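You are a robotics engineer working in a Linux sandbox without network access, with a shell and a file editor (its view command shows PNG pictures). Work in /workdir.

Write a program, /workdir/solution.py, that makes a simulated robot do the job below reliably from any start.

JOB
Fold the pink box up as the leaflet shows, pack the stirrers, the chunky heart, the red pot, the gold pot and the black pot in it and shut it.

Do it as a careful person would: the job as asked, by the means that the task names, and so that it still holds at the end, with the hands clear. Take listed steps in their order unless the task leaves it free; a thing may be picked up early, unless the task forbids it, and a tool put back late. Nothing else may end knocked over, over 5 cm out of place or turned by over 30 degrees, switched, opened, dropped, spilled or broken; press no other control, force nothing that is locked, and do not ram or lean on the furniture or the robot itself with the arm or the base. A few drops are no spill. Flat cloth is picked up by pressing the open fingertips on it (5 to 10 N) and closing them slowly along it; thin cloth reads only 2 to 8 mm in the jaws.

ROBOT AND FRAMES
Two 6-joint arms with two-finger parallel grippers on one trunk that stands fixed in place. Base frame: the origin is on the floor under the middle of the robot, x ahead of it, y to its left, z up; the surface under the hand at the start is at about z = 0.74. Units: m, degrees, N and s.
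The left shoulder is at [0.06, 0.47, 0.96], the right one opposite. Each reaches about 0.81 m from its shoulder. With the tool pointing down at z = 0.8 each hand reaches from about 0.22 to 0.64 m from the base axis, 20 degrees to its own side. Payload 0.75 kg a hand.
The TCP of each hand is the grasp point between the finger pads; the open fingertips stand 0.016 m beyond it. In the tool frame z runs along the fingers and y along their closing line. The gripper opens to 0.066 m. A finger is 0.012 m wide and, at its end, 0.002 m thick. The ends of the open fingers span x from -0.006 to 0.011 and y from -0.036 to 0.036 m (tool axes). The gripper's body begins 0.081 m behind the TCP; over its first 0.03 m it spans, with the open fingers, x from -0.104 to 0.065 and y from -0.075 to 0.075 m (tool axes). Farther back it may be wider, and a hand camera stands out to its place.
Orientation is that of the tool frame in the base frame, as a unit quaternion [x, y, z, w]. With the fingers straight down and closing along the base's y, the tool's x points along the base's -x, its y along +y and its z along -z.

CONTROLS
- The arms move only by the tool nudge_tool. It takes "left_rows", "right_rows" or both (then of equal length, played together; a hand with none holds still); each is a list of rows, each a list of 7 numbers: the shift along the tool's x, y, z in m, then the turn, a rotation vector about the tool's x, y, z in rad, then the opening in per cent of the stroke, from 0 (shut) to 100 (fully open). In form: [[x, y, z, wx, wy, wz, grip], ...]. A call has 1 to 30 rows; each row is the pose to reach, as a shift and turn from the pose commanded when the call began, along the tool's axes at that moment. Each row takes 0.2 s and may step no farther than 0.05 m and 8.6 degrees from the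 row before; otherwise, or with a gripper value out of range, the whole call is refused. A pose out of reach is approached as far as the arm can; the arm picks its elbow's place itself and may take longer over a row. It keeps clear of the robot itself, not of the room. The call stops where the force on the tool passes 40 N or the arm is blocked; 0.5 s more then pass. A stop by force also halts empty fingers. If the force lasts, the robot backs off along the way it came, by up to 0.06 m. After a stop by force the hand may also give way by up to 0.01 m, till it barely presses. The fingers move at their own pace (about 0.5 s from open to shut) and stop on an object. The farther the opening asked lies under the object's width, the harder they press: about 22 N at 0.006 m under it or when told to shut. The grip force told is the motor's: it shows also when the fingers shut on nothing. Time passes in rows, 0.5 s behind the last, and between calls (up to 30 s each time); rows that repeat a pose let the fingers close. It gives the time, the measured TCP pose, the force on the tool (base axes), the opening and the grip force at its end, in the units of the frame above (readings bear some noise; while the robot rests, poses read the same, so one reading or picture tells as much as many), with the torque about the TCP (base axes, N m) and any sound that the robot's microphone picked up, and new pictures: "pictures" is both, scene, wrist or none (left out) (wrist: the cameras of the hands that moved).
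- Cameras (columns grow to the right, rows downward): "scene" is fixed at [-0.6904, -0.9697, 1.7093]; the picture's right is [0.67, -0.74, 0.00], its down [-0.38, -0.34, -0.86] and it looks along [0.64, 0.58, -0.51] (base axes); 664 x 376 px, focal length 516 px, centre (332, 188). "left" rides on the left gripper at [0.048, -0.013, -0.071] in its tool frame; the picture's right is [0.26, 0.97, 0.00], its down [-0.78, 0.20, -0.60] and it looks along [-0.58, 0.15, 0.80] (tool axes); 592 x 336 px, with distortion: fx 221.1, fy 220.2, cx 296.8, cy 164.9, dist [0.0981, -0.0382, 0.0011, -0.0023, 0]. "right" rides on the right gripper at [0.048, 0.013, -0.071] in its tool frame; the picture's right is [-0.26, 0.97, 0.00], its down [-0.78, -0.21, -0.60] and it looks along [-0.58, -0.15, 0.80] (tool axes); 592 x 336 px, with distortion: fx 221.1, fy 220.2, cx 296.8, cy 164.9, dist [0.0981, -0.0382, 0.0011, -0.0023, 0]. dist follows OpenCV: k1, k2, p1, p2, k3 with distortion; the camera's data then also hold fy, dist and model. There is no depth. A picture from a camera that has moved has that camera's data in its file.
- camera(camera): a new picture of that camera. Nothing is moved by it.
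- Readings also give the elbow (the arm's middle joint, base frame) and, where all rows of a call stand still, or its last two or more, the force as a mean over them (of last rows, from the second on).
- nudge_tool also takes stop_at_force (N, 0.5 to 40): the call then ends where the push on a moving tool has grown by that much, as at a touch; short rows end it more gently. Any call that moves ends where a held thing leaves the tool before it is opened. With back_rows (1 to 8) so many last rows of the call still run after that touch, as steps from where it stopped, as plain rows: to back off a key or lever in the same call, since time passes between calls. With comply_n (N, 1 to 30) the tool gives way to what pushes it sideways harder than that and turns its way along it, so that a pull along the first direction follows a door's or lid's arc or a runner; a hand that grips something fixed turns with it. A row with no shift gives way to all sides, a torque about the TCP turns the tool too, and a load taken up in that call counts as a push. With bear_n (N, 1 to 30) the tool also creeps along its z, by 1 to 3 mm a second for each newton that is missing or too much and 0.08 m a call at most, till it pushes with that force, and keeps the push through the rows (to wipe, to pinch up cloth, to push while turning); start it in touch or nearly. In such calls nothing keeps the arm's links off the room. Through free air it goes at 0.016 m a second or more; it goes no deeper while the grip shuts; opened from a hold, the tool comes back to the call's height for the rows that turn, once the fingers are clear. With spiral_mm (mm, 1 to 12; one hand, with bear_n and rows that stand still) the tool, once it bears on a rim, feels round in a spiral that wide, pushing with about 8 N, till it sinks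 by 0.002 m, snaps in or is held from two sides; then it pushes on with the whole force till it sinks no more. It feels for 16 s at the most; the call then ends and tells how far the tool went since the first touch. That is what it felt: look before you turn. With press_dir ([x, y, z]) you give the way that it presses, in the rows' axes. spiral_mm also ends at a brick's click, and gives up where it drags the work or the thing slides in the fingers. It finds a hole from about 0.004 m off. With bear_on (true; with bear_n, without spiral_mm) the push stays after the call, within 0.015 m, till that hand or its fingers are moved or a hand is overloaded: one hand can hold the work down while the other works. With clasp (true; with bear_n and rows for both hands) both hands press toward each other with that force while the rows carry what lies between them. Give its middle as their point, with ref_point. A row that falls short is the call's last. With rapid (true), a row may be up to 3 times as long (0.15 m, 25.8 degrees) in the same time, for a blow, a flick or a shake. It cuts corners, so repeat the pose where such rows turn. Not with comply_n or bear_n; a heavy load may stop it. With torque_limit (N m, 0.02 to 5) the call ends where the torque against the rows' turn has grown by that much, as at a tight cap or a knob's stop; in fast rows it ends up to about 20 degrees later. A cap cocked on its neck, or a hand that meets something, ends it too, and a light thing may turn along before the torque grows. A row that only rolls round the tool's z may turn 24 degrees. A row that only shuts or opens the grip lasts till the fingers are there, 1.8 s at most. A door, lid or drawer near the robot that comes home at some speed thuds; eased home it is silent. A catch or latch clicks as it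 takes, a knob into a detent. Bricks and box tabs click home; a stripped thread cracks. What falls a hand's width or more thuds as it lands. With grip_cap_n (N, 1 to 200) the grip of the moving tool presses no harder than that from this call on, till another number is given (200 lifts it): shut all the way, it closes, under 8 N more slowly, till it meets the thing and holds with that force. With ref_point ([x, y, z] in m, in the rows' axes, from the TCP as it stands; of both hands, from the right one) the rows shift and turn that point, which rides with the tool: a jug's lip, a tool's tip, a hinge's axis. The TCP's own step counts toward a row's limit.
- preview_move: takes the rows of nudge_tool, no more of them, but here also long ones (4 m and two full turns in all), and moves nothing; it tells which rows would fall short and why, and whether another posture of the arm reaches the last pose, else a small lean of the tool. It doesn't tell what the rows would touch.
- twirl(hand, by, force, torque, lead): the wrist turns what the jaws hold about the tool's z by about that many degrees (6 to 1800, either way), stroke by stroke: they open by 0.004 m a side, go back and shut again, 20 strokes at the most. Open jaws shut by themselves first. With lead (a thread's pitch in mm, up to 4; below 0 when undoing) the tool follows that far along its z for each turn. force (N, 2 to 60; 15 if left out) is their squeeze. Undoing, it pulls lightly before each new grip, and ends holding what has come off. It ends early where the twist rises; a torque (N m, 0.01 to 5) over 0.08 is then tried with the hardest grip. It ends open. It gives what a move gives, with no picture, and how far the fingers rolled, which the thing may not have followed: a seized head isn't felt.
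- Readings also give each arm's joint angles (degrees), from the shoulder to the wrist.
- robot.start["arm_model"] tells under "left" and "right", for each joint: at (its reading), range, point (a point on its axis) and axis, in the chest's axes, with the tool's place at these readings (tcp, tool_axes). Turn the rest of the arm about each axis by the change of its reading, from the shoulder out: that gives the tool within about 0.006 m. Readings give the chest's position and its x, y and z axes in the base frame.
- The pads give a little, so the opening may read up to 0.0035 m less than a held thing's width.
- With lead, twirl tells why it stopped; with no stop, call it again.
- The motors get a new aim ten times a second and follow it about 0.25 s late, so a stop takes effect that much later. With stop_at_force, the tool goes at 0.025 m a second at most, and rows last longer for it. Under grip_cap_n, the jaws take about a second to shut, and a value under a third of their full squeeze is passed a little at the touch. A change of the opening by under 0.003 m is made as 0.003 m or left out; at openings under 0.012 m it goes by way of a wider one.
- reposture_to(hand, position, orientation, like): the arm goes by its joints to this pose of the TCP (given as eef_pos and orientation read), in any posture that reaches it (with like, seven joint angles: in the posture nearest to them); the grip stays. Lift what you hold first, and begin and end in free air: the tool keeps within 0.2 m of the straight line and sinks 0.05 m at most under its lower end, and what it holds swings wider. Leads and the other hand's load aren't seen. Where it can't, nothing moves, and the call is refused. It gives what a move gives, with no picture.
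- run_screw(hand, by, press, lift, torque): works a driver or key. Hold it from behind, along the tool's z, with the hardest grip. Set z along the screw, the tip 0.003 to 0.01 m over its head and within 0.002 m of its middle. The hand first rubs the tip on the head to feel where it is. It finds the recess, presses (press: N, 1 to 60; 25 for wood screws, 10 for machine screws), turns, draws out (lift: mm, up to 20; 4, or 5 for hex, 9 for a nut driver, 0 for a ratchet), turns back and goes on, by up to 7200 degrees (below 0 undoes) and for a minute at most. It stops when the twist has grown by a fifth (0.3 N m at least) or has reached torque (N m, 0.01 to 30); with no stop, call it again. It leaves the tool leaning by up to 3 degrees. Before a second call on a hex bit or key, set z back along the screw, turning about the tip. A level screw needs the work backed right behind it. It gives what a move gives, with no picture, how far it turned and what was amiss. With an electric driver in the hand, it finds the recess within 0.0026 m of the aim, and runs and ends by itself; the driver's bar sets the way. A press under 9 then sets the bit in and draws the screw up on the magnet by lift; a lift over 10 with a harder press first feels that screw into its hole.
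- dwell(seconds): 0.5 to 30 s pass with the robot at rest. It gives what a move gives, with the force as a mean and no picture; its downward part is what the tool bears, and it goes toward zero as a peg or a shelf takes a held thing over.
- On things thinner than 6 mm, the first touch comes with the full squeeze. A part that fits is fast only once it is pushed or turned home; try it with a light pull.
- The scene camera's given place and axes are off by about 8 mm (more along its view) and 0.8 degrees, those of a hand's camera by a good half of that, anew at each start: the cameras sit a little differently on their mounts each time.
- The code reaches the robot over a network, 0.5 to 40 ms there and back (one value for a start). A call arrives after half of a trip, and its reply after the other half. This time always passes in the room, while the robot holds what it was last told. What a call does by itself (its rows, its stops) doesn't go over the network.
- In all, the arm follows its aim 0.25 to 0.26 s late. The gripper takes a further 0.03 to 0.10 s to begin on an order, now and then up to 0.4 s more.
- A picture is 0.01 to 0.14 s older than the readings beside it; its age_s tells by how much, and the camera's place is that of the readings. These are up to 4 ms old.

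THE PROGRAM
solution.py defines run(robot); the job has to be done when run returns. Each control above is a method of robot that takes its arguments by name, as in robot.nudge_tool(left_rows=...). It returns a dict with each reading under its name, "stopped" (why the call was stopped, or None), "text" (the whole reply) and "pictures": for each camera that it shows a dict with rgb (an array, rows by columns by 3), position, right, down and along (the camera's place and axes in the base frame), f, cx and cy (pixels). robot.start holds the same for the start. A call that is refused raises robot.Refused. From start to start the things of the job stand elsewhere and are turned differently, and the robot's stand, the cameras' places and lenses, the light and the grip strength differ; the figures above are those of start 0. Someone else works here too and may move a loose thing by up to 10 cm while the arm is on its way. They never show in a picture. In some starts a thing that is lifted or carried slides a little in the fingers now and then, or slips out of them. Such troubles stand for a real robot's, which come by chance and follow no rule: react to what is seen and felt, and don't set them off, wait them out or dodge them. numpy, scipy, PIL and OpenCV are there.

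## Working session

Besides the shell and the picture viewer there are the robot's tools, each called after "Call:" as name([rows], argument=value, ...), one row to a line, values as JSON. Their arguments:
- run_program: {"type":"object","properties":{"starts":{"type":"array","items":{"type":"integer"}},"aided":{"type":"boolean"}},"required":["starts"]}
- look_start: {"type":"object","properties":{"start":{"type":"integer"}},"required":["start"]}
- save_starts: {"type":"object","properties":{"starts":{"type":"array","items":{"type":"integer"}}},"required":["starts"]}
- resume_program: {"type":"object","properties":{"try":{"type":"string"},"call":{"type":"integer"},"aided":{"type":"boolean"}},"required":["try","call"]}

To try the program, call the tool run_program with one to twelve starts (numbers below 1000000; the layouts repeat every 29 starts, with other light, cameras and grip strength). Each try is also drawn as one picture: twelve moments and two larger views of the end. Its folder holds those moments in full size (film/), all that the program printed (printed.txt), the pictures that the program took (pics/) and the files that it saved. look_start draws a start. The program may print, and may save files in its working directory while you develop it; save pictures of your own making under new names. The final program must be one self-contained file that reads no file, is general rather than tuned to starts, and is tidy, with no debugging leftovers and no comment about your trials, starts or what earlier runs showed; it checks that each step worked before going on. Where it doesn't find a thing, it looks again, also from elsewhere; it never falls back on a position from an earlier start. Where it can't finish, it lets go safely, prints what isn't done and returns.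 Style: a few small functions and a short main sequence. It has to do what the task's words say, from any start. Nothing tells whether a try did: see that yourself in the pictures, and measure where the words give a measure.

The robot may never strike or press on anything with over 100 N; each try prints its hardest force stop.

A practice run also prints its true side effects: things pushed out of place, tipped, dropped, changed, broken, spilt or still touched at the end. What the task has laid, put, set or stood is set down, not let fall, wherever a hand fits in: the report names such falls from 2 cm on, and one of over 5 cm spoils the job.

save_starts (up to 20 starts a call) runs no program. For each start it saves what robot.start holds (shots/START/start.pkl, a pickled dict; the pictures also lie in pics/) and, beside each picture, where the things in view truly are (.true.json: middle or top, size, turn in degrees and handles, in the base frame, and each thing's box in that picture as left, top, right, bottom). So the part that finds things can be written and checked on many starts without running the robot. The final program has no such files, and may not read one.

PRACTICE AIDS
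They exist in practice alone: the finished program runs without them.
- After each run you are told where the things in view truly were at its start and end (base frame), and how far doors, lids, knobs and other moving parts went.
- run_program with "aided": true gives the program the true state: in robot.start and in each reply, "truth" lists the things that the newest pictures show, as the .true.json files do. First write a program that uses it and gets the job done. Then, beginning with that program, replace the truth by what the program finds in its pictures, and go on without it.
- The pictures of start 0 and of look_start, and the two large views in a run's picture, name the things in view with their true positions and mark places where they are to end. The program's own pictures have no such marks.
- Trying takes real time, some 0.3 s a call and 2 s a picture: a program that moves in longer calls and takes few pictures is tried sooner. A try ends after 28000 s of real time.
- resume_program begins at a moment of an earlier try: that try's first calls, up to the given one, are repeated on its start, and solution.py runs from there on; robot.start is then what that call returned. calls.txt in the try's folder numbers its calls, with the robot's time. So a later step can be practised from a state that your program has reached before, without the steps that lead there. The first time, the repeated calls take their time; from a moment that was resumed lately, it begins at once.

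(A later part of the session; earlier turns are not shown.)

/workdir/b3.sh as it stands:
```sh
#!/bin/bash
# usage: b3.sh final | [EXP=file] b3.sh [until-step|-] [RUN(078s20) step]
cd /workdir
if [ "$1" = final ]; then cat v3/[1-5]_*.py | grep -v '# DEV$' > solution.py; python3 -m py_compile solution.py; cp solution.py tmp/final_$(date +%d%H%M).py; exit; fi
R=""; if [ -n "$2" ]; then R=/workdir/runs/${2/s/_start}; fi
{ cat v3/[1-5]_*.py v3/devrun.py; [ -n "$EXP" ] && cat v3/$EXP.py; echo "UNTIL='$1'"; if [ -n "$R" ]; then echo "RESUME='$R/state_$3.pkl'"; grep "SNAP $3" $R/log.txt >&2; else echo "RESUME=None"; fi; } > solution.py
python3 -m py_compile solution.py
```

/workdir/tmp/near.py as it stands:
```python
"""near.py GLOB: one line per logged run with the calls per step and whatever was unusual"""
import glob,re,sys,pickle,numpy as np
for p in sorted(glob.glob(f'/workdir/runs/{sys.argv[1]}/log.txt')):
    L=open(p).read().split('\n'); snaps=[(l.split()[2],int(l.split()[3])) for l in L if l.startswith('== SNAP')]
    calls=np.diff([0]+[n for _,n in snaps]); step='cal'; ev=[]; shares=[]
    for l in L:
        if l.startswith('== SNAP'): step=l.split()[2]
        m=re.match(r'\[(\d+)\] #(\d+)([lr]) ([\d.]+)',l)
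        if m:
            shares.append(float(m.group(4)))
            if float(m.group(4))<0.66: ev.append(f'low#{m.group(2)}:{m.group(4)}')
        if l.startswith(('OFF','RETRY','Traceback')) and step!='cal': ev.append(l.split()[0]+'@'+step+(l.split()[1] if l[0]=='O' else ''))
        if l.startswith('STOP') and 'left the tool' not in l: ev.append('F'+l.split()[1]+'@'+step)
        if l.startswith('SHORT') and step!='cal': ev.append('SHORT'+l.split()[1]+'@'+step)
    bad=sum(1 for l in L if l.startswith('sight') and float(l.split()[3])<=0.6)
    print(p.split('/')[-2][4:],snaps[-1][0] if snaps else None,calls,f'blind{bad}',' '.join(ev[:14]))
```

```bash
cd /workdir; cp -r v3 tmp/v3_132; for s in 319001 170 225; do echo == $s; head -11 runs/132_start$s/log.txt | cut -d' ' -f3- | tr '\n' '|'; echo; grep -E '^\[[0-9]+\] #[0-9]+[lr] ' runs/132_start$s/log.txt | awk '$3<0.66' ; grep -c RETRY runs/132_start$s/log.txt; done; sed -n '/SNAP crease_lid/,/SNAP pack/p;/SNAP shut_lid/,$p' runs/132_start319001/log.txt | grep '#' | cut -c1-130; python3 tmp/near.py '132_*'
```

```text
== 319001
98 0.88 0.12|98 0.81 0.14|98 0.82 0.23|98 0.73 0.19|98 0.7 0.31|98 0.85 0.31|98 0.74 0.32|98 0.78 0.43|98 0.81 0.41|98 0.77 0.41|98 0.05 0.41|
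0
== 170
97 0.87 0.1|97 0.83 0.16|97 0.81 0.23|97 0.64 0.27|98 0.66 0.29|97 0.87 0.29|98 0.78 0.29|98 0.78 0.31|98 0.81 0.31|98 0.75 0.3|98 0.69 0.31|
0
== 225
98 0.83 0.08|98 0.82 0.09|98 0.86 0.12|98 0.77 0.14|98 0.73 0.19|98 0.89 0.19|98 0.65 0.2|98 0.8 0.28|98 0.82 0.28|98 0.77 0.29|98 0.69 0.3|
0
[445] #39r 0.74 [389 -74 179] [ 5 -2 -1] T:0 BW:37/38
[453] #40r 0.71 [373 -74 181] [ 1 12  0] T:1 BW:37/37
[455] #41r 0.66 [373 -74 181] [ 1 12  0] LLW:2/0
[470] #42r 0.75 [373 -74 180] [ 0 11 -1] LLW:9/9
[488] #43r 0.79 [373 -75 180] [ 1 11  0] LLW:37/34
[504] #44r 0.76 [372 -74 179] [ 1 11 -1] LLW:84/84
[520] #45r 0.77 [372 -74 179] [ 1 11 -1] LLW:95/96
[522] #46r 0.70 [372 -73 179] [ 1 12 -1] T:1 BW:36/35
[530] #47r 0.72 [405 -80 180] [ 2 10 -1] T:1 BW:35/35
[532] #48r 0.78 [405 -81 180] [ 2  9 -1] RLW:2/0
[551] #49r 0.80 [408 -79 180] [ 2 10 -1] RLW:23/22
[569] #50r 0.74 [411 -78 180] [ 3 10 -1] RLW:43/43
[585] #51r 0.83 [413 -76 181] [ 2 10  0] RLW:82/82
[601] #52r 0.81 [415 -75 181] [ 1 10  0] RLW:94/94
[603] #53r 0.75 [415 -75 181] [ 1 10  0] LF:28/28
[619] #54r 0.73 [416 -74 181] [1 9 0] LF:45/46
[635] #55r 0.74 [416 -71 181] [ 0 10 -1] LF:59/60
[637] #56r 0.76 [418 -70 181] [ 2 11 -1] T:1 BW:35/34
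[645] #57r 0.72 [375 -72 180] [ 0 -6  0] T:0 BW:34/35
[647] #58r 0.79 [375 -73 180] [ 0 -7  0] LLW:96/95
[649] #59r 0.76 [376 -72 180] [ 1 -6  0] RLW:94/94
[765] #96r 0.75 [377 -71 180] [ 2 -5  0] BW:35/35 L:-1/-1
[767] #97l 0.86 [376 -73 180] [ 1 -7  0] 
[778] #98l 0.79 [374 -72 180] [-1 -5  0] LBE:81/90 BW:91/90 LF:61/60 L:60/61
[790] #99l 0.79 [374 -69 180] [-1 -3  0] LBE:81/90 BW:91/90 LF:103/97 L:76/77
[800] #100l 0.86 [374 -68 180] [-1 -4  0] LBE:81/90 BW:91/90 LF:85/88 L:93/92
start170 end [ 28 168  80  36  55  62 211 113  39] blind0 
start225 end [ 28 171  80  36  59  43 207 122  39] blind0 
start319001 end [ 28 197  80  36  59  43 206 114  39] blind1 
```

View /workdir/runs/132_start319001/film.png

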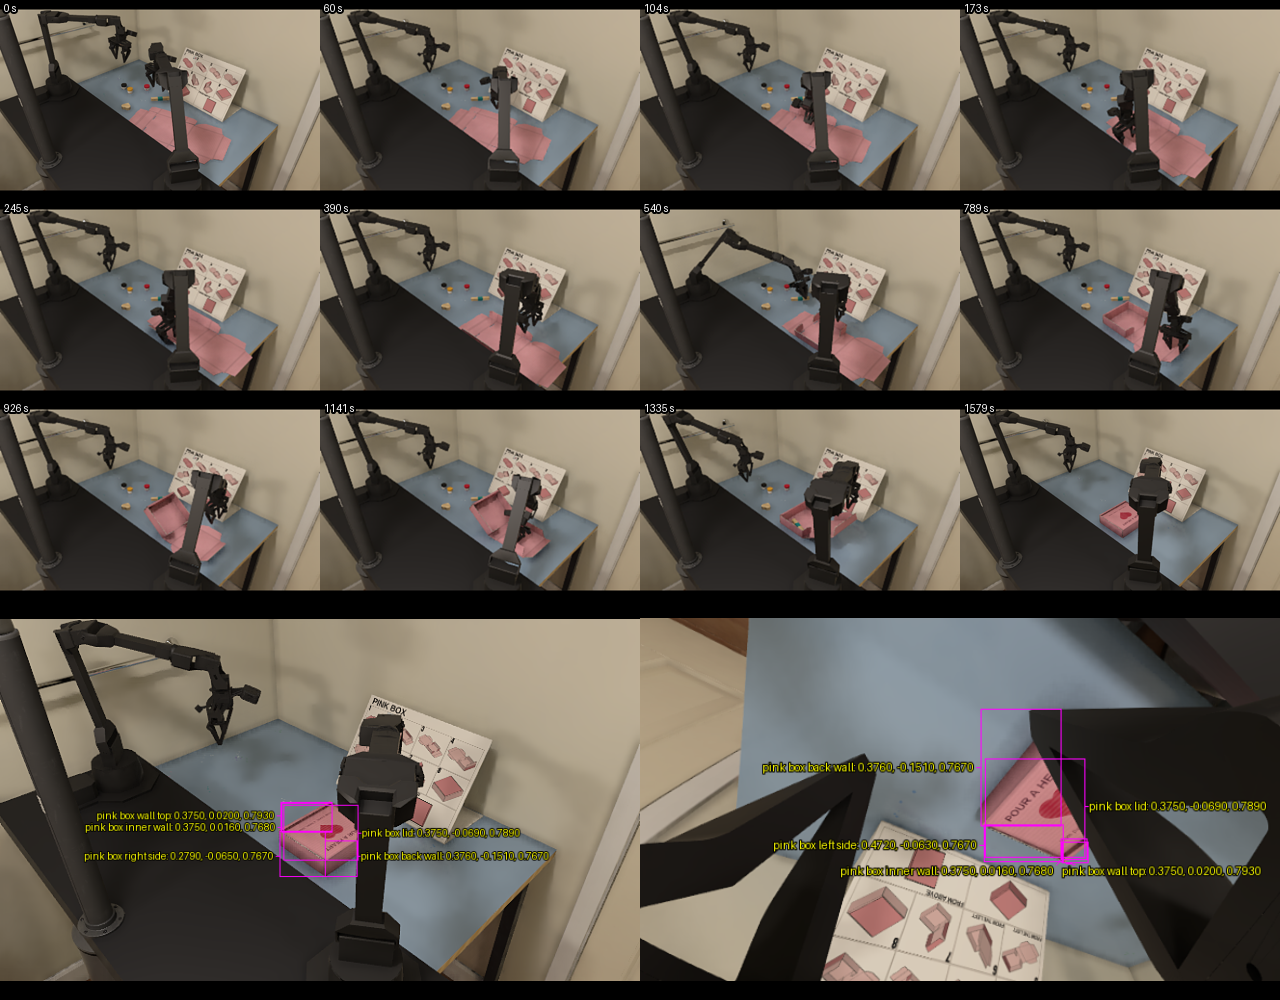

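```bash
cd /workdir && ./b3.sh final && cp solution.py tmp/final_133.py && python3 -m pyflakes solution.py 2>&1 | head; grep -n -E "DEV|log\(|tru\(|in_glare|\.view\b" solution.py | head; awk 'length>124' solution.py | wc -l; (python3 tmp/ov3.py cur 0.66 126s208 126s210 126s213 > tmp/o1.txt 2>&1; python3 tmp/ov7.py 0,92 126s208 126s210 126s212 > tmp/o2.txt 2>&1) > /dev/null 2>&1 &
echo started
```

```text
python3.13: No module named pyflakes
657:        self.view, self.owner, self.pts = view, owner[used], in_blank[used]
666:        return ((self.view.pixels(T, placed(frames(angles)[self.owner], self.pts)) - self.found) * self.normal).sum(1)
746:        self.view, self.offset = view, np.zeros(6)
760:        return ((self.view.pixels(self.view.arm.mount @ twist(offset), self.pts) - self.found) * self.normal).sum(1)
767:        return ([match.misfit(inv(slid(place, x[30:])) @ match.view.camera(errors[match.view.arm]), {}) for match in matches]
812:    enough = all(sum(match.view.arm is arm for match in matches) >= 3 for arm in rig.arms)
1
started
```

Call:
run_program(starts=[551009,580010,609011,638012,667013,696014,725015,754016,783017,812018,841019,870020])

```text
start 551009: the program ran to its end; ended at 1617 s after 859 calls; force stops 0; side effects: none; picture: runs/133_start551009/film.png
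truly, at the start (base frame, m): pink box middle [0.447, -0.141, 0.741], turned 158.0 degrees; stirrers middle [0.477, 0.207, 0.748], turned 13.0 degrees; pink box inside top [0.446, -0.142, 0.743], turned 158.0 degrees; chunky heart middle [0.331, 0.122, 0.749], turned -47.0 degrees; red pot middle [0.543, 0.114, 0.755], turned 64.0 degrees; gold pot middle [0.345, 0.326, 0.755], turned 81.0 degrees; black pot middle [0.653, 0.201, 0.755], turned -97.0 degrees; pink box right side middle [0.333, -0.094, 0.741], turned to 0.0 degrees (shut 90.0, open 0.0); pink box right front ear middle [0.376, 0.01, 0.741], turned to -0.0 degrees (shut 90.0, open 0.0); pink box right back ear middle [0.291, -0.198, 0.741], turned to 0.0 degrees (shut 90.0, open 0.0); pink box front wall middle [0.489, -0.037, 0.741], turned to -0.0 degrees (shut 90.0, open 0.0); pink box inner wall middle [0.511, 0.016, 0.741], turned to -0.0 degrees (shut 90.0, open 0.0); pink box wall top middle [0.5, -0.01, 0.741], turned to -0.0 degrees (shut 90.0, open 0.0); pink box back wall middle [0.404, -0.245, 0.741], turned to -0.0 degrees (shut 90.0, open 0.0); pink box right lid wing middle [0.259, -0.304, 0.741], turned to 0.0 degrees (shut 90.0, open 0.0); pink box lid middle [0.364, -0.344, 0.741], turned to 0.0 degrees (shut 90.0, open 0.0)
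truly, at the end (base frame, m): pink box middle [0.371, -0.067, 0.741], turned -180.0 degrees; stirrers middle [0.319, -0.068, 0.751], turned -104.0 degrees; pink box inside top [0.371, -0.068, 0.743], turned -180.0 degrees; chunky heart middle [0.424, -0.096, 0.752], turned 76.0 degrees; red pot middle [0.354, -0.117, 0.758], turned 34.0 degrees; gold pot middle [0.409, -0.021, 0.758], turned 111.0 degrees; pink box lid flap middle [0.374, -0.334, 0.878], turned to 57.7 degrees (shut 90.0, open 0.0); pink box right lid wing middle [0.282, -0.258, 0.832], turned to 93.9 degrees (shut 90.0, open 0.0); pink box lid middle [0.373, -0.265, 0.813], turned to -1.2 degrees (shut 90.0, open 0.0); pink box left lid wing middle [0.466, -0.256, 0.832], turned to 86.8 degrees (shut 90.0, open 0.0); pink box back wall middle [0.372, -0.175, 0.756], turned to 33.5 degrees (shut 90.0, open 0.0); pink box right back ear middle [0.304, -0.152, 0.767], turned to 86.5 degrees (shut 90.0, open 0.0); pink box left back ear middle [0.44, -0.152, 0.767], turned to 84.9 degrees (shut 90.0, open 0.0); pink box wall top middle [0.371, 0.017, 0.792], turned to 93.4 degrees (shut 90.0, open 0.0); pink box right front ear middle [0.303, 0.016, 0.767], turned to 89.6 degrees (shut 90.0, open 0.0); pink box front wall middle [0.371, 0.02, 0.767], turned to 89.5 degrees (shut 90.0, open 0.0)
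truly, parts that move: pink box right side turns from 90 (shut) to 0 (open) degrees: 0 at the start, 0 to 129.2 on the way, 89.6 at the end; pink box right front ear turns from 90 (shut) to 0 (open) degrees: -0 at the start, -0.5 to 147.8 on the way, 89.6 at the end; pink box right back ear turns from 90 (shut) to 0 (open) degrees: 0 at the start, 0 to 148.3 on the way, 86.5 at the end; pink box front wall turns from 90 (shut) to 0 (open) degrees: -0 at the start, -1.9 to 90.6 on the way, 89.5 at the end; pink box inner wall turns from 90 (shut) to 0 (open) degrees: -0 at the start, -0.9 to 109.4 on the way, 85.8 at the end; pink box wall top turns from 90 (shut) to 0 (open) degrees: -0 at the start, -0.3 to 94.5 on the way, 93.4 at the end; pink box back wall turns from 90 (shut) to 0 (open) degrees: -0 at the start, -0.6 to 90.5 on the way, 33.5 at the end; pink box right lid wing turns from 90 (shut) to 0 (open) degrees: 0 at the start, 0 to 156.8 on the way, 93.9 at the end
Stopped: the black pot cannot be reached. Not done: pack things, shut lid

start 580010: the program ran to its end; ended at 1490 s after 757 calls; force stops 0; side effects: none; picture: runs/133_start580010/film.png
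truly, at the start (base frame, m): pink box middle [0.427, -0.152, 0.741], turned 175.0 degrees; stirrers middle [0.451, 0.107, 0.748], turned -165.0 degrees; pink box inside top [0.427, -0.153, 0.743], turned 175.0 degrees; chunky heart middle [0.325, 0.323, 0.749], turned 41.0 degrees; red pot middle [0.317, 0.232, 0.755], turned 138.0 degrees; gold pot middle [0.639, 0.244, 0.755], turned 167.0 degrees; black pot middle [0.493, 0.285, 0.755], turned 2.0 degrees; pink box right front ear middle [0.315, -0.029, 0.741], turned to -0.0 degrees (shut 90.0, open 0.0); pink box front wall middle [0.437, -0.04, 0.741], turned to -0.0 degrees (shut 90.0, open 0.0); pink box wall top middle [0.439, -0.011, 0.741], turned to -0.0 degrees (shut 90.0, open 0.0); pink box inner wall middle [0.442, 0.017, 0.741], turned to -0.0 degrees (shut 90.0, open 0.0); pink box right side middle [0.305, -0.141, 0.741], turned to 0.0 degrees (shut 90.0, open 0.0); pink box left front ear middle [0.558, -0.05, 0.741], turned to -0.0 degrees (shut 90.0, open 0.0); pink box right back ear middle [0.296, -0.252, 0.741], turned to 0.0 degrees (shut 90.0, open 0.0); pink box left side middle [0.549, -0.162, 0.741], turned to 0.0 degrees (shut 90.0, open 0.0); pink box back wall middle [0.417, -0.263, 0.741], turned to -0.0 degrees (shut 90.0, open 0.0)
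truly, at the end (base frame, m): pink box back wall middle [0.372, -0.158, 0.767], turned to 87.7 degrees (shut 90.0, open 0.0); pink box lid middle [0.372, -0.077, 0.789], turned to 94.6 degrees (shut 90.0, open 0.0); pink box wall top middle [0.372, 0.013, 0.793], turned to 89.5 degrees (shut 90.0, open 0.0); pink box right lid wing middle [0.279, -0.075, 0.769], turned to 88.4 degrees (shut 90.0, open 0.0); pink box right side middle [0.275, -0.07, 0.767], turned to 89.6 degrees (shut 90.0, open 0.0); pink box front wall middle [0.372, 0.017, 0.767], turned to 89.4 degrees (shut 90.0, open 0.0); pink box inner wall middle [0.372, 0.009, 0.767], turned to 89.7 degrees (shut 90.0, open 0.0); pink box left side middle [0.469, -0.07, 0.767], turned to 89.6 degrees (shut 90.0, open 0.0)
truly, parts that move: pink box right front ear turns from 90 (shut) to 0 (open) degrees: -0 at the start, -0.7 to 148.2 on the way, 89.6 at the end; pink box front wall turns from 90 (shut) to 0 (open) degrees: -0 at the start, -2 to 90.8 on the way, 89.4 at the end; pink box wall top turns from 90 (shut) to 0 (open) degrees: -0 at the start, -0.4 to 93.4 on the way, 89.5 at the end; pink box inner wall turns from 90 (shut) to 0 (open) degrees: -0 at the start, -0.9 to 109.7 on the way, 89.7 at the end; pink box right side turns from 90 (shut) to 0 (open) degrees: 0 at the start, 0 to 126.9 on the way, 89.6 at the end; pink box left front ear turns from 90 (shut) to 0 (open) degrees: -0 at the start, -11.7 to 147.3 on the way, 89.6 at the end; pink box right back ear turns from 90 (shut) to 0 (open) degrees: 0 at the start, -0.8 to 147.9 on the way, 89.5 at the end; pink box left side turns from 90 (shut) to 0 (open) degrees: 0 at the start, 0 to 139.9 on the way, 89.6 at the end

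start 609011: the program ran to its end; ended at 1492 s after 768 calls; force stops 0; side effects: none; picture: runs/133_start609011/film.png
truly, at the start (base frame, m): pink box middle [0.345, -0.037, 0.741], turned 166.0 degrees; stirrers middle [0.307, 0.361, 0.748], turned 99.0 degrees; pink box inside top [0.344, -0.039, 0.743], turned 166.0 degrees; chunky heart middle [0.427, 0.291, 0.749], turned -54.0 degrees; red pot middle [0.362, 0.205, 0.755], turned 173.0 degrees; gold pot middle [0.585, 0.246, 0.755], turned 53.0 degrees; black pot middle [0.507, 0.189, 0.755], turned -34.0 degrees; pink box right side middle [0.226, -0.008, 0.741], turned to 0.0 degrees (shut 90.0, open 0.0); pink box back wall middle [0.318, -0.146, 0.741], turned to -0.0 degrees (shut 90.0, open 0.0); pink box right back ear middle [0.199, -0.116, 0.741], turned to 0.0 degrees (shut 90.0, open 0.0); pink box front wall middle [0.372, 0.072, 0.741], turned to -0.0 degrees (shut 90.0, open 0.0); pink box right front ear middle [0.254, 0.101, 0.741], turned to -0.0 degrees (shut 90.0, open 0.0); pink box wall top middle [0.379, 0.1, 0.741], turned to -0.0 degrees (shut 90.0, open 0.0); pink box left side middle [0.463, -0.067, 0.741], turned to 0.0 degrees (shut 90.0, open 0.0); pink box inner wall middle [0.386, 0.127, 0.741], turned to -0.0 degrees (shut 90.0, open 0.0); pink box left back ear middle [0.436, -0.175, 0.741], turned to 0.0 degrees (shut 90.0, open 0.0)
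truly, at the end (base frame, m): pink box back wall middle [0.373, -0.154, 0.767], turned to 87.7 degrees (shut 90.0, open 0.0); pink box lid middle [0.373, -0.073, 0.789], turned to 94.6 degrees (shut 90.0, open 0.0); pink box wall top middle [0.373, 0.018, 0.793], turned to 89.7 degrees (shut 90.0, open 0.0); pink box right lid wing middle [0.283, -0.07, 0.769], turned to 94.0 degrees (shut 90.0, open 0.0); pink box right side middle [0.277, -0.066, 0.767], turned to 89.7 degrees (shut 90.0, open 0.0); pink box front wall middle [0.373, 0.021, 0.767], turned to 89.4 degrees (shut 90.0, open 0.0); pink box inner wall middle [0.373, 0.014, 0.767], turned to 89.5 degrees (shut 90.0, open 0.0); pink box left side middle [0.47, -0.066, 0.767], turned to 89.7 degrees (shut 90.0, open 0.0)
truly, parts that move: pink box right side turns from 90 (shut) to 0 (open) degrees: 0 at the start, 0 to 133.7 on the way, 89.7 at the end; pink box back wall turns from 90 (shut) to 0 (open) degrees: -0 at the start, -0.2 to 90.5 on the way, 87.7 at the end; pink box right back ear turns from 90 (shut) to 0 (open) degrees: 0 at the start, -0.1 to 147.5 on the way, 89.5 at the end; pink box front wall turns from 90 (shut) to 0 (open) degrees: -0 at the start, -2.3 to 90.9 on the way, 89.4 at the end; pink box right front ear turns from 90 (shut) to 0 (open) degrees: -0 at the start, -0.3 to 147.9 on the way, 89.6 at the end; pink box wall top turns from 90 (shut) to 0 (open) degrees: -0 at the start, -0.3 to 93.2 on the way, 89.7 at the end; pink box left side turns from 90 (shut) to 0 (open) degrees: 0 at the start, 0 to 141.4 on the way, 89.7 at the end; pink box inner wall turns from 90 (shut) to 0 (open) degrees: -0 at the start, -1 to 109.9 on the way, 89.5 at the end

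start 638012: the program ran to its end; ended at 1449 s after 757 calls; force stops 0; side effects: none; picture: runs/133_start638012/film.png
truly, at the start (base frame, m): pink box middle [0.416, -0.146, 0.741], turned -162.0 degrees; stirrers middle [0.558, 0.147, 0.748], turned -102.0 degrees; pink box inside top [0.416, -0.148, 0.743], turned -162.0 degrees; chunky heart middle [0.297, 0.311, 0.749], turned 22.0 degrees; red pot middle [0.332, 0.107, 0.755], turned -100.0 degrees; gold pot middle [0.457, 0.299, 0.755], turned -162.0 degrees; black pot middle [0.416, 0.12, 0.755], turned -158.0 degrees; pink box front wall middle [0.381, -0.039, 0.741], turned to -0.0 degrees (shut 90.0, open 0.0); pink box right front ear middle [0.265, -0.077, 0.741], turned to -0.0 degrees (shut 90.0, open 0.0); pink box wall top middle [0.372, -0.012, 0.741], turned to -0.0 degrees (shut 90.0, open 0.0); pink box inner wall middle [0.363, 0.015, 0.741], turned to -0.0 degrees (shut 90.0, open 0.0); pink box right side middle [0.3, -0.184, 0.741], turned to 0.0 degrees (shut 90.0, open 0.0); pink box left front ear middle [0.497, -0.001, 0.741], turned to -0.0 degrees (shut 90.0, open 0.0); pink box left side middle [0.532, -0.108, 0.741], turned to 0.0 degrees (shut 90.0, open 0.0); pink box back wall middle [0.45, -0.253, 0.741], turned to -0.0 degrees (shut 90.0, open 0.0); pink box right back ear middle [0.334, -0.29, 0.741], turned to 0.0 degrees (shut 90.0, open 0.0)
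truly, at the end (base frame, m): pink box back wall middle [0.376, -0.158, 0.767], turned to 87.7 degrees (shut 90.0, open 0.0); pink box lid middle [0.377, -0.078, 0.789], turned to 94.6 degrees (shut 90.0, open 0.0); pink box right lid wing middle [0.286, -0.074, 0.769], turned to 92.3 degrees (shut 90.0, open 0.0); pink box wall top middle [0.378, 0.013, 0.793], turned to 89.3 degrees (shut 90.0, open 0.0); pink box right side middle [0.28, -0.069, 0.767], turned to 89.7 degrees (shut 90.0, open 0.0); pink box front wall middle [0.378, 0.016, 0.767], turned to 89.4 degrees (shut 90.0, open 0.0); pink box inner wall middle [0.378, 0.009, 0.768], turned to 89.9 degrees (shut 90.0, open 0.0); pink box left side middle [0.474, -0.072, 0.767], turned to 89.7 degrees (shut 90.0, open 0.0)
truly, parts that move: pink box front wall turns from 90 (shut) to 0 (open) degrees: -0 at the start, -0.7 to 91.6 on the way, 89.4 at the end; pink box right front ear turns from 90 (shut) to 0 (open) degrees: -0 at the start, -0.4 to 147.7 on the way, 89.6 at the end; pink box wall top turns from 90 (shut) to 0 (open) degrees: -0 at the start, -0.4 to 92.8 on the way, 89.3 at the end; pink box inner wall turns from 90 (shut) to 0 (open) degrees: -0 at the start, -1.1 to 109.7 on the way, 89.9 at the end; pink box right side turns from 90 (shut) to 0 (open) degrees: 0 at the start, 0 to 128.4 on the way, 89.7 at the end; pink box left front ear turns from 90 (shut) to 0 (open) degrees: -0 at the start, -11.9 to 146.8 on the way, 89.6 at the end; pink box left side turns from 90 (shut) to 0 (open) degrees: 0 at the start, 0 to 142.5 on the way, 89.7 at the end; pink box back wall turns from 90 (shut) to 0 (open) degrees: -0 at the start, -0.9 to 90.5 on the way, 87.7 at the end

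start 667013: the program ran to its end; ended at 1514 s after 786 calls; force stops 0; side effects: none; picture: runs/133_start667013/film.png
truly, at the start (base frame, m): pink box middle [0.393, -0.103, 0.741], turned -168.0 degrees; stirrers middle [0.418, 0.23, 0.748], turned 139.0 degrees; pink box inside top [0.393, -0.105, 0.743], turned -168.0 degrees; chunky heart middle [0.305, 0.297, 0.749], turned -104.0 degrees; red pot middle [0.356, 0.388, 0.755], turned -101.0 degrees; gold pot middle [0.301, 0.194, 0.755], turned 132.0 degrees; black pot middle [0.322, 0.128, 0.755], turned -91.0 degrees; pink box right front ear middle [0.25, -0.019, 0.741], turned to -0.0 degrees (shut 90.0, open 0.0); pink box inner wall middle [0.357, 0.062, 0.741], turned to -0.0 degrees (shut 90.0, open 0.0); pink box front wall middle [0.369, 0.007, 0.741], turned to -0.0 degrees (shut 90.0, open 0.0); pink box right side middle [0.274, -0.129, 0.741], turned to 0.0 degrees (shut 90.0, open 0.0); pink box wall top middle [0.363, 0.035, 0.741], turned to -0.0 degrees (shut 90.0, open 0.0); pink box left front ear middle [0.488, 0.033, 0.741], turned to -0.0 degrees (shut 90.0, open 0.0); pink box right back ear middle [0.298, -0.238, 0.741], turned to 0.0 degrees (shut 90.0, open 0.0); pink box back wall middle [0.417, -0.213, 0.741], turned to -0.0 degrees (shut 90.0, open 0.0); pink box left side middle [0.512, -0.077, 0.741], turned to 0.0 degrees (shut 90.0, open 0.0)
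truly, at the end (base frame, m): pink box back wall middle [0.372, -0.148, 0.767], turned to 87.7 degrees (shut 90.0, open 0.0); pink box lid middle [0.371, -0.067, 0.789], turned to 94.6 degrees (shut 90.0, open 0.0); pink box wall top middle [0.369, 0.023, 0.793], turned to 89.5 degrees (shut 90.0, open 0.0); pink box right lid wing middle [0.28, -0.066, 0.769], turned to 93.5 degrees (shut 90.0, open 0.0); pink box right side middle [0.274, -0.062, 0.767], turned to 89.7 degrees (shut 90.0, open 0.0); pink box front wall middle [0.369, 0.026, 0.767], turned to 89.4 degrees (shut 90.0, open 0.0); pink box inner wall middle [0.369, 0.019, 0.767], turned to 89.7 degrees (shut 90.0, open 0.0); pink box left side middle [0.467, -0.059, 0.767], turned to 89.7 degrees (shut 90.0, open 0.0)
truly, parts that move: pink box right front ear turns from 90 (shut) to 0 (open) degrees: -0 at the start, -1.3 to 147.8 on the way, 89.6 at the end; pink box inner wall turns from 90 (shut) to 0 (open) degrees: -0 at the start, -0.6 to 109.9 on the way, 89.7 at the end; pink box front wall turns from 90 (shut) to 0 (open) degrees: -0 at the start, -1.6 to 90.9 on the way, 89.4 at the end; pink box right side turns from 90 (shut) to 0 (open) degrees: 0 at the start, 0 to 128.8 on the way, 89.7 at the end; pink box wall top turns from 90 (shut) to 0 (open) degrees: -0 at the start, -0.5 to 93.1 on the way, 89.5 at the end; pink box left front ear turns from 90 (shut) to 0 (open) degrees: -0 at the start, -17.1 to 146.4 on the way, 89.6 at the end; pink box right back ear turns from 90 (shut) to 0 (open) degrees: 0 at the start, -1.3 to 147.9 on the way, 89.5 at the end; pink box back wall turns from 90 (shut) to 0 (open) degrees: -0 at the start, -0.8 to 90.5 on the way, 87.7 at the end

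start 696014: the program ran to its end; ended at 1499 s after 776 calls; force stops 0; side effects: none; picture: runs/133_start696014/film.png
truly, at the start (base frame, m): pink box middle [0.429, -0.071, 0.741], turned -176.0 degrees; stirrers middle [0.536, 0.284, 0.748], turned -153.0 degrees; pink box inside top [0.43, -0.073, 0.743], turned -176.0 degrees; chunky heart middle [0.334, 0.336, 0.749], turned 42.0 degrees; red pot middle [0.452, 0.183, 0.755], turned 75.0 degrees; gold pot middle [0.299, 0.249, 0.755], turned 72.0 degrees; black pot middle [0.522, 0.187, 0.755], turned -121.0 degrees; pink box right side middle [0.308, -0.081, 0.741], turned to 0.0 degrees (shut 90.0, open 0.0); pink box right front ear middle [0.299, 0.031, 0.741], turned to -0.0 degrees (shut 90.0, open 0.0); pink box right back ear middle [0.316, -0.192, 0.741], turned to 0.0 degrees (shut 90.0, open 0.0); pink box front wall middle [0.421, 0.041, 0.741], turned to -0.0 degrees (shut 90.0, open 0.0); pink box back wall middle [0.438, -0.183, 0.741], turned to -0.0 degrees (shut 90.0, open 0.0); pink box wall top middle [0.418, 0.07, 0.741], turned to -0.0 degrees (shut 90.0, open 0.0); pink box inner wall middle [0.416, 0.098, 0.741], turned to -0.0 degrees (shut 90.0, open 0.0); pink box left side middle [0.551, -0.062, 0.741], turned to 0.0 degrees (shut 90.0, open 0.0); pink box right lid wing middle [0.335, -0.302, 0.741], turned to 0.0 degrees (shut 90.0, open 0.0)
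truly, at the end (base frame, m): pink box back wall middle [0.369, -0.149, 0.767], turned to 87.7 degrees (shut 90.0, open 0.0); pink box lid middle [0.368, -0.069, 0.789], turned to 94.6 degrees (shut 90.0, open 0.0); pink box wall top middle [0.367, 0.022, 0.793], turned to 89.8 degrees (shut 90.0, open 0.0); pink box right lid wing middle [0.277, -0.068, 0.769], turned to 93.3 degrees (shut 90.0, open 0.0); pink box right side middle [0.271, -0.063, 0.767], turned to 89.7 degrees (shut 90.0, open 0.0); pink box front wall middle [0.367, 0.025, 0.767], turned to 89.4 degrees (shut 90.0, open 0.0); pink box inner wall middle [0.367, 0.018, 0.767], turned to 89.4 degrees (shut 90.0, open 0.0); pink box left side middle [0.464, -0.061, 0.767], turned to 89.7 degrees (shut 90.0, open 0.0)
truly, parts that move: pink box right side turns from 90 (shut) to 0 (open) degrees: 0 at the start, 0 to 128.9 on the way, 89.7 at the end; pink box right front ear turns from 90 (shut) to 0 (open) degrees: -0 at the start, -0.4 to 147.6 on the way, 89.6 at the end; pink box right back ear turns from 90 (shut) to 0 (open) degrees: 0 at the start, 0 to 148.5 on the way, 89.5 at the end; pink box front wall turns from 90 (shut) to 0 (open) degrees: -0 at the start, -1.7 to 90.8 on the way, 89.4 at the end; pink box back wall turns from 90 (shut) to 0 (open) degrees: -0 at the start, -1.3 to 90.5 on the way, 87.7 at the end; pink box wall top turns from 90 (shut) to 0 (open) degrees: -0 at the start, -0.3 to 93.8 on the way, 89.8 at the end; pink box inner wall turns from 90 (shut) to 0 (open) degrees: -0 at the start, -0.8 to 109.7 on the way, 89.4 at the end; pink box left side turns from 90 (shut) to 0 (open) degrees: 0 at the start, 0 to 143.8 on the way, 89.7 at the end

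start 725015: the program ran to its end; ended at 1523 s after 812 calls; force stops 0; side effects: none; picture: runs/133_start725015/film.png
truly, at the start (base frame, m): pink box middle [0.293, -0.137, 0.741], turned 152.0 degrees; stirrers middle [0.445, 0.111, 0.748], turned 39.0 degrees; pink box inside top [0.292, -0.138, 0.743], turned 152.0 degrees; chunky heart middle [0.289, 0.336, 0.749], turned 176.0 degrees; red pot middle [0.284, 0.165, 0.755], turned 173.0 degrees; gold pot middle [0.333, 0.244, 0.755], turned 142.0 degrees; black pot middle [0.445, 0.3, 0.755], turned -108.0 degrees; pink box right front ear middle [0.238, 0.02, 0.741], turned to -0.0 degrees (shut 90.0, open 0.0); pink box front wall middle [0.345, -0.037, 0.741], turned to -0.0 degrees (shut 90.0, open 0.0); pink box wall top middle [0.359, -0.012, 0.741], turned to -0.0 degrees (shut 90.0, open 0.0); pink box inner wall middle [0.372, 0.013, 0.741], turned to -0.0 degrees (shut 90.0, open 0.0); pink box right side middle [0.185, -0.079, 0.741], turned to 0.0 degrees (shut 90.0, open 0.0); pink box left front ear middle [0.453, -0.094, 0.741], turned to -0.0 degrees (shut 90.0, open 0.0); pink box left side middle [0.401, -0.194, 0.741], turned to 0.0 degrees (shut 90.0, open 0.0); pink box back wall middle [0.24, -0.236, 0.741], turned to -0.0 degrees (shut 90.0, open 0.0); box leaflet middle [0.615, -0.063, 0.873], turned -90.0 degrees
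truly, at the end (base frame, m): pink box middle [0.373, -0.068, 0.741], turned 180.0 degrees; pink box back wall middle [0.373, -0.156, 0.767], turned to 87.7 degrees (shut 90.0, open 0.0); pink box lid middle [0.373, -0.075, 0.789], turned to 94.6 degrees (shut 90.0, open 0.0); pink box wall top middle [0.373, 0.015, 0.793], turned to 89.8 degrees (shut 90.0, open 0.0); pink box right lid wing middle [0.282, -0.072, 0.769], turned to 92.7 degrees (shut 90.0, open 0.0); pink box right side middle [0.276, -0.068, 0.767], turned to 89.7 degrees (shut 90.0, open 0.0); pink box front wall middle [0.373, 0.019, 0.767], turned to 89.4 degrees (shut 90.0, open 0.0); pink box inner wall middle [0.373, 0.012, 0.767], turned to 89.4 degrees (shut 90.0, open 0.0); pink box lid flap middle [0.373, 0.007, 0.765], turned to 85.1 degrees (shut 90.0, open 0.0); pink box left side middle [0.47, -0.068, 0.767], turned to 89.7 degrees (shut 90.0, open 0.0); box leaflet middle [0.617, -0.062, 0.873], turned -90.0 degrees
truly, parts that move: pink box right front ear turns from 90 (shut) to 0 (open) degrees: -0 at the start, -0.1 to 148.3 on the way, 89.6 at the end; pink box front wall turns from 90 (shut) to 0 (open) degrees: -0 at the start, -2.2 to 90.8 on the way, 89.4 at the end; pink box wall top turns from 90 (shut) to 0 (open) degrees: -0 at the start, -0.3 to 93.5 on the way, 89.8 at the end; pink box inner wall turns from 90 (shut) to 0 (open) degrees: -0 at the start, -1.2 to 109.5 on the way, 89.4 at the end; pink box right side turns from 90 (shut) to 0 (open) degrees: 0 at the start, 0 to 130 on the way, 89.7 at the end; pink box left front ear turns from 90 (shut) to 0 (open) degrees: -0 at the start, -14 to 145.5 on the way, 89.6 at the end; pink box left side turns from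 90 (shut) to 0 (open) degrees: 0 at the start, 0 to 141 on the way, 89.7 at the end; pink box back wall turns from 90 (shut) to 0 (open) degrees: -0 at the start, -0.4 to 90.5 on the way, 87.7 at the end

start 754016: the program ran to its end; ended at 1430 s after 743 calls; force stops 0; side effects: none; picture: runs/133_start754016/film.png
truly, at the start (base frame, m): pink box middle [0.366, -0.133, 0.741], turned 168.0 degrees; stirrers middle [0.503, 0.084, 0.748], turned -69.0 degrees; pink box inside top [0.366, -0.134, 0.743], turned 168.0 degrees; chunky heart middle [0.359, 0.142, 0.749], turned 98.0 degrees; red pot middle [0.337, 0.29, 0.755], turned -30.0 degrees; gold pot middle [0.413, 0.312, 0.755], turned -179.0 degrees; black pot middle [0.47, 0.315, 0.755], turned 169.0 degrees; pink box right front ear middle [0.27, 0.003, 0.741], turned to -0.0 degrees (shut 90.0, open 0.0); pink box front wall middle [0.39, -0.023, 0.741], turned to -0.0 degrees (shut 90.0, open 0.0); pink box right side middle [0.247, -0.107, 0.741], turned to 0.0 degrees (shut 90.0, open 0.0); pink box wall top middle [0.396, 0.005, 0.741], turned to -0.0 degrees (shut 90.0, open 0.0); pink box inner wall middle [0.402, 0.033, 0.741], turned to -0.0 degrees (shut 90.0, open 0.0); pink box right back ear middle [0.223, -0.216, 0.741], turned to 0.0 degrees (shut 90.0, open 0.0); pink box left front ear middle [0.509, -0.048, 0.741], turned to -0.0 degrees (shut 90.0, open 0.0); pink box back wall middle [0.342, -0.242, 0.741], turned to -0.0 degrees (shut 90.0, open 0.0); pink box left side middle [0.485, -0.158, 0.741], turned to 0.0 degrees (shut 90.0, open 0.0)
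truly, at the end (base frame, m): pink box back wall middle [0.375, -0.157, 0.767], turned to 87.7 degrees (shut 90.0, open 0.0); pink box lid middle [0.375, -0.076, 0.789], turned to 94.6 degrees (shut 90.0, open 0.0); pink box wall top middle [0.376, 0.014, 0.793], turned to 88.9 degrees (shut 90.0, open 0.0); pink box right lid wing middle [0.283, -0.073, 0.769], turned to 88.0 degrees (shut 90.0, open 0.0); pink box right side middle [0.279, -0.069, 0.767], turned to 89.6 degrees (shut 90.0, open 0.0); pink box front wall middle [0.376, 0.018, 0.767], turned to 89.4 degrees (shut 90.0, open 0.0); pink box inner wall middle [0.376, 0.011, 0.768], turned to 90.3 degrees (shut 90.0, open 0.0); pink box left side middle [0.472, -0.069, 0.767], turned to 89.6 degrees (shut 90.0, open 0.0)
truly, parts that move: pink box right front ear turns from 90 (shut) to 0 (open) degrees: -0 at the start, -0.1 to 147.7 on the way, 89.6 at the end; pink box front wall turns from 90 (shut) to 0 (open) degrees: -0 at the start, -2.1 to 90.6 on the way, 89.4 at the end; pink box right side turns from 90 (shut) to 0 (open) degrees: 0 at the start, 0 to 127.7 on the way, 89.6 at the end; pink box wall top turns from 90 (shut) to 0 (open) degrees: -0 at the start, -0.3 to 92.4 on the way, 88.9 at the end; pink box inner wall turns from 90 (shut) to 0 (open) degrees: -0 at the start, -1 to 110.1 on the way, 90.3 at the end; pink box right back ear turns from 90 (shut) to 0 (open) degrees: 0 at the start, 0 to 148.4 on the way, 89.5 at the end; pink box left front ear turns from 90 (shut) to 0 (open) degrees: -0 at the start, -22.8 to 145.5 on the way, 89.6 at the end; pink box back wall turns from 90 (shut) to 0 (open) degrees: -0 at the start, -0.3 to 90.5 on the way, 87.7 at the end

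start 783017: the program ran to its end; ended at 1533 s after 785 calls; force stops 0; side effects: none; picture: runs/133_start783017/film.png
truly, at the start (base frame, m): pink box middle [0.367, -0.12, 0.741], turned 163.0 degrees; stirrers middle [0.55, 0.141, 0.748], turned -103.0 degrees; pink box inside top [0.367, -0.122, 0.743], turned 163.0 degrees; chunky heart middle [0.576, 0.313, 0.749], turned 178.0 degrees; red pot middle [0.38, 0.13, 0.755], turned -117.0 degrees; gold pot middle [0.315, 0.187, 0.755], turned 120.0 degrees; black pot middle [0.475, 0.199, 0.755], turned -55.0 degrees; pink box right side middle [0.25, -0.084, 0.741], turned to 0.0 degrees (shut 90.0, open 0.0); pink box right front ear middle [0.284, 0.023, 0.741], turned to -0.0 degrees (shut 90.0, open 0.0); pink box inner wall middle [0.417, 0.042, 0.741], turned to -0.0 degrees (shut 90.0, open 0.0); pink box right back ear middle [0.218, -0.191, 0.741], turned to 0.0 degrees (shut 90.0, open 0.0); pink box front wall middle [0.4, -0.013, 0.741], turned to -0.0 degrees (shut 90.0, open 0.0); pink box wall top middle [0.409, 0.015, 0.741], turned to -0.0 degrees (shut 90.0, open 0.0); pink box back wall middle [0.334, -0.227, 0.741], turned to -0.0 degrees (shut 90.0, open 0.0); pink box left side middle [0.484, -0.156, 0.741], turned to 0.0 degrees (shut 90.0, open 0.0); pink box right lid wing middle [0.195, -0.3, 0.741], turned to 0.0 degrees (shut 90.0, open 0.0)
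truly, at the end (base frame, m): pink box back wall middle [0.362, -0.157, 0.767], turned to 87.7 degrees (shut 90.0, open 0.0); pink box lid middle [0.361, -0.076, 0.789], turned to 94.6 degrees (shut 90.0, open 0.0); pink box wall top middle [0.361, 0.014, 0.793], turned to 88.5 degrees (shut 90.0, open 0.0); pink box right lid wing middle [0.27, -0.074, 0.769], turned to 92.9 degrees (shut 90.0, open 0.0); pink box right side middle [0.265, -0.07, 0.767], turned to 89.6 degrees (shut 90.0, open 0.0); pink box front wall middle [0.361, 0.017, 0.767], turned to 89.4 degrees (shut 90.0, open 0.0); pink box inner wall middle [0.361, 0.01, 0.768], turned to 90.7 degrees (shut 90.0, open 0.0); pink box left side middle [0.458, -0.069, 0.767], turned to 89.6 degrees (shut 90.0, open 0.0)
truly, parts that move: pink box right side turns from 90 (shut) to 0 (open) degrees: 0 at the start, 0 to 129 on the way, 89.6 at the end; pink box right front ear turns from 90 (shut) to 0 (open) degrees: -0 at the start, -0.7 to 147.9 on the way, 89.6 at the end; pink box inner wall turns from 90 (shut) to 0 (open) degrees: -0 at the start, -1 to 110 on the way, 90.7 at the end; pink box right back ear turns from 90 (shut) to 0 (open) degrees: 0 at the start, 0 to 147.8 on the way, 89.5 at the end; pink box front wall turns from 90 (shut) to 0 (open) degrees: -0 at the start, -1.7 to 91.4 on the way, 89.4 at the end; pink box wall top turns from 90 (shut) to 0 (open) degrees: -0 at the start, -0.3 to 92.4 on the way, 88.5 at the end; pink box back wall turns from 90 (shut) to 0 (open) degrees: -0 at the start, -1.2 to 90.5 on the way, 87.7 at the end; pink box left side turns from 90 (shut) to 0 (open) degrees: 0 at the start, 0 to 141.2 on the way, 89.6 at the end

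start 812018: the program ran to its end; ended at 1508 s after 766 calls; force stops 0; side effects: none; picture: runs/133_start812018/film.png
truly, at the start (base frame, m): pink box middle [0.412, -0.142, 0.741], turned -169.0 degrees; stirrers middle [0.283, 0.28, 0.748], turned -72.0 degrees; pink box inside top [0.412, -0.144, 0.743], turned -169.0 degrees; chunky heart middle [0.376, 0.243, 0.749], turned -104.0 degrees; red pot middle [0.318, 0.14, 0.755], turned -164.0 degrees; gold pot middle [0.58, 0.227, 0.755], turned 98.0 degrees; black pot middle [0.396, 0.155, 0.755], turned -22.0 degrees; pink box right front ear middle [0.271, -0.054, 0.741], turned to -0.0 degrees (shut 90.0, open 0.0); pink box front wall middle [0.391, -0.032, 0.741], turned to -0.0 degrees (shut 90.0, open 0.0); pink box right side middle [0.292, -0.165, 0.741], turned to 0.0 degrees (shut 90.0, open 0.0); pink box wall top middle [0.386, -0.003, 0.741], turned to -0.0 degrees (shut 90.0, open 0.0); pink box inner wall middle [0.381, 0.024, 0.741], turned to -0.0 degrees (shut 90.0, open 0.0); pink box right back ear middle [0.312, -0.274, 0.741], turned to 0.0 degrees (shut 90.0, open 0.0); pink box left front ear middle [0.511, -0.009, 0.741], turned to -0.0 degrees (shut 90.0, open 0.0); pink box back wall middle [0.432, -0.253, 0.741], turned to -0.0 degrees (shut 90.0, open 0.0); pink box left side middle [0.532, -0.12, 0.741], turned to 0.0 degrees (shut 90.0, open 0.0)
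truly, at the end (base frame, m): pink box back wall middle [0.378, -0.15, 0.767], turned to 87.7 degrees (shut 90.0, open 0.0); pink box lid middle [0.377, -0.07, 0.789], turned to 94.6 degrees (shut 90.0, open 0.0); pink box wall top middle [0.376, 0.021, 0.793], turned to 89.8 degrees (shut 90.0, open 0.0); pink box right lid wing middle [0.285, -0.068, 0.769], turned to 90.2 degrees (shut 90.0, open 0.0); pink box right side middle [0.28, -0.064, 0.767], turned to 89.7 degrees (shut 90.0, open 0.0); pink box front wall middle [0.376, 0.024, 0.767], turned to 89.4 degrees (shut 90.0, open 0.0); pink box inner wall middle [0.376, 0.017, 0.767], turned to 89.4 degrees (shut 90.0, open 0.0); pink box left side middle [0.473, -0.062, 0.767], turned to 89.7 degrees (shut 90.0, open 0.0)
truly, parts that move: pink box right front ear turns from 90 (shut) to 0 (open) degrees: -0 at the start, -0.5 to 147.8 on the way, 89.6 at the end; pink box front wall turns from 90 (shut) to 0 (open) degrees: -0 at the start, -1.9 to 90.7 on the way, 89.4 at the end; pink box right side turns from 90 (shut) to 0 (open) degrees: 0 at the start, 0 to 131.2 on the way, 89.7 at the end; pink box wall top turns from 90 (shut) to 0 (open) degrees: -0 at the start, -0.4 to 93.5 on the way, 89.8 at the end; pink box inner wall turns from 90 (shut) to 0 (open) degrees: -0 at the start, -0.8 to 109.7 on the way, 89.4 at the end; pink box right back ear turns from 90 (shut) to 0 (open) degrees: 0 at the start, -0.5 to 148.5 on the way, 89.5 at the end; pink box left front ear turns from 90 (shut) to 0 (open) degrees: -0 at the start, -16.3 to 145.7 on the way, 89.6 at the end; pink box back wall turns from 90 (shut) to 0 (open) degrees: -0 at the start, -1.3 to 90.5 on the way, 87.7 at the end

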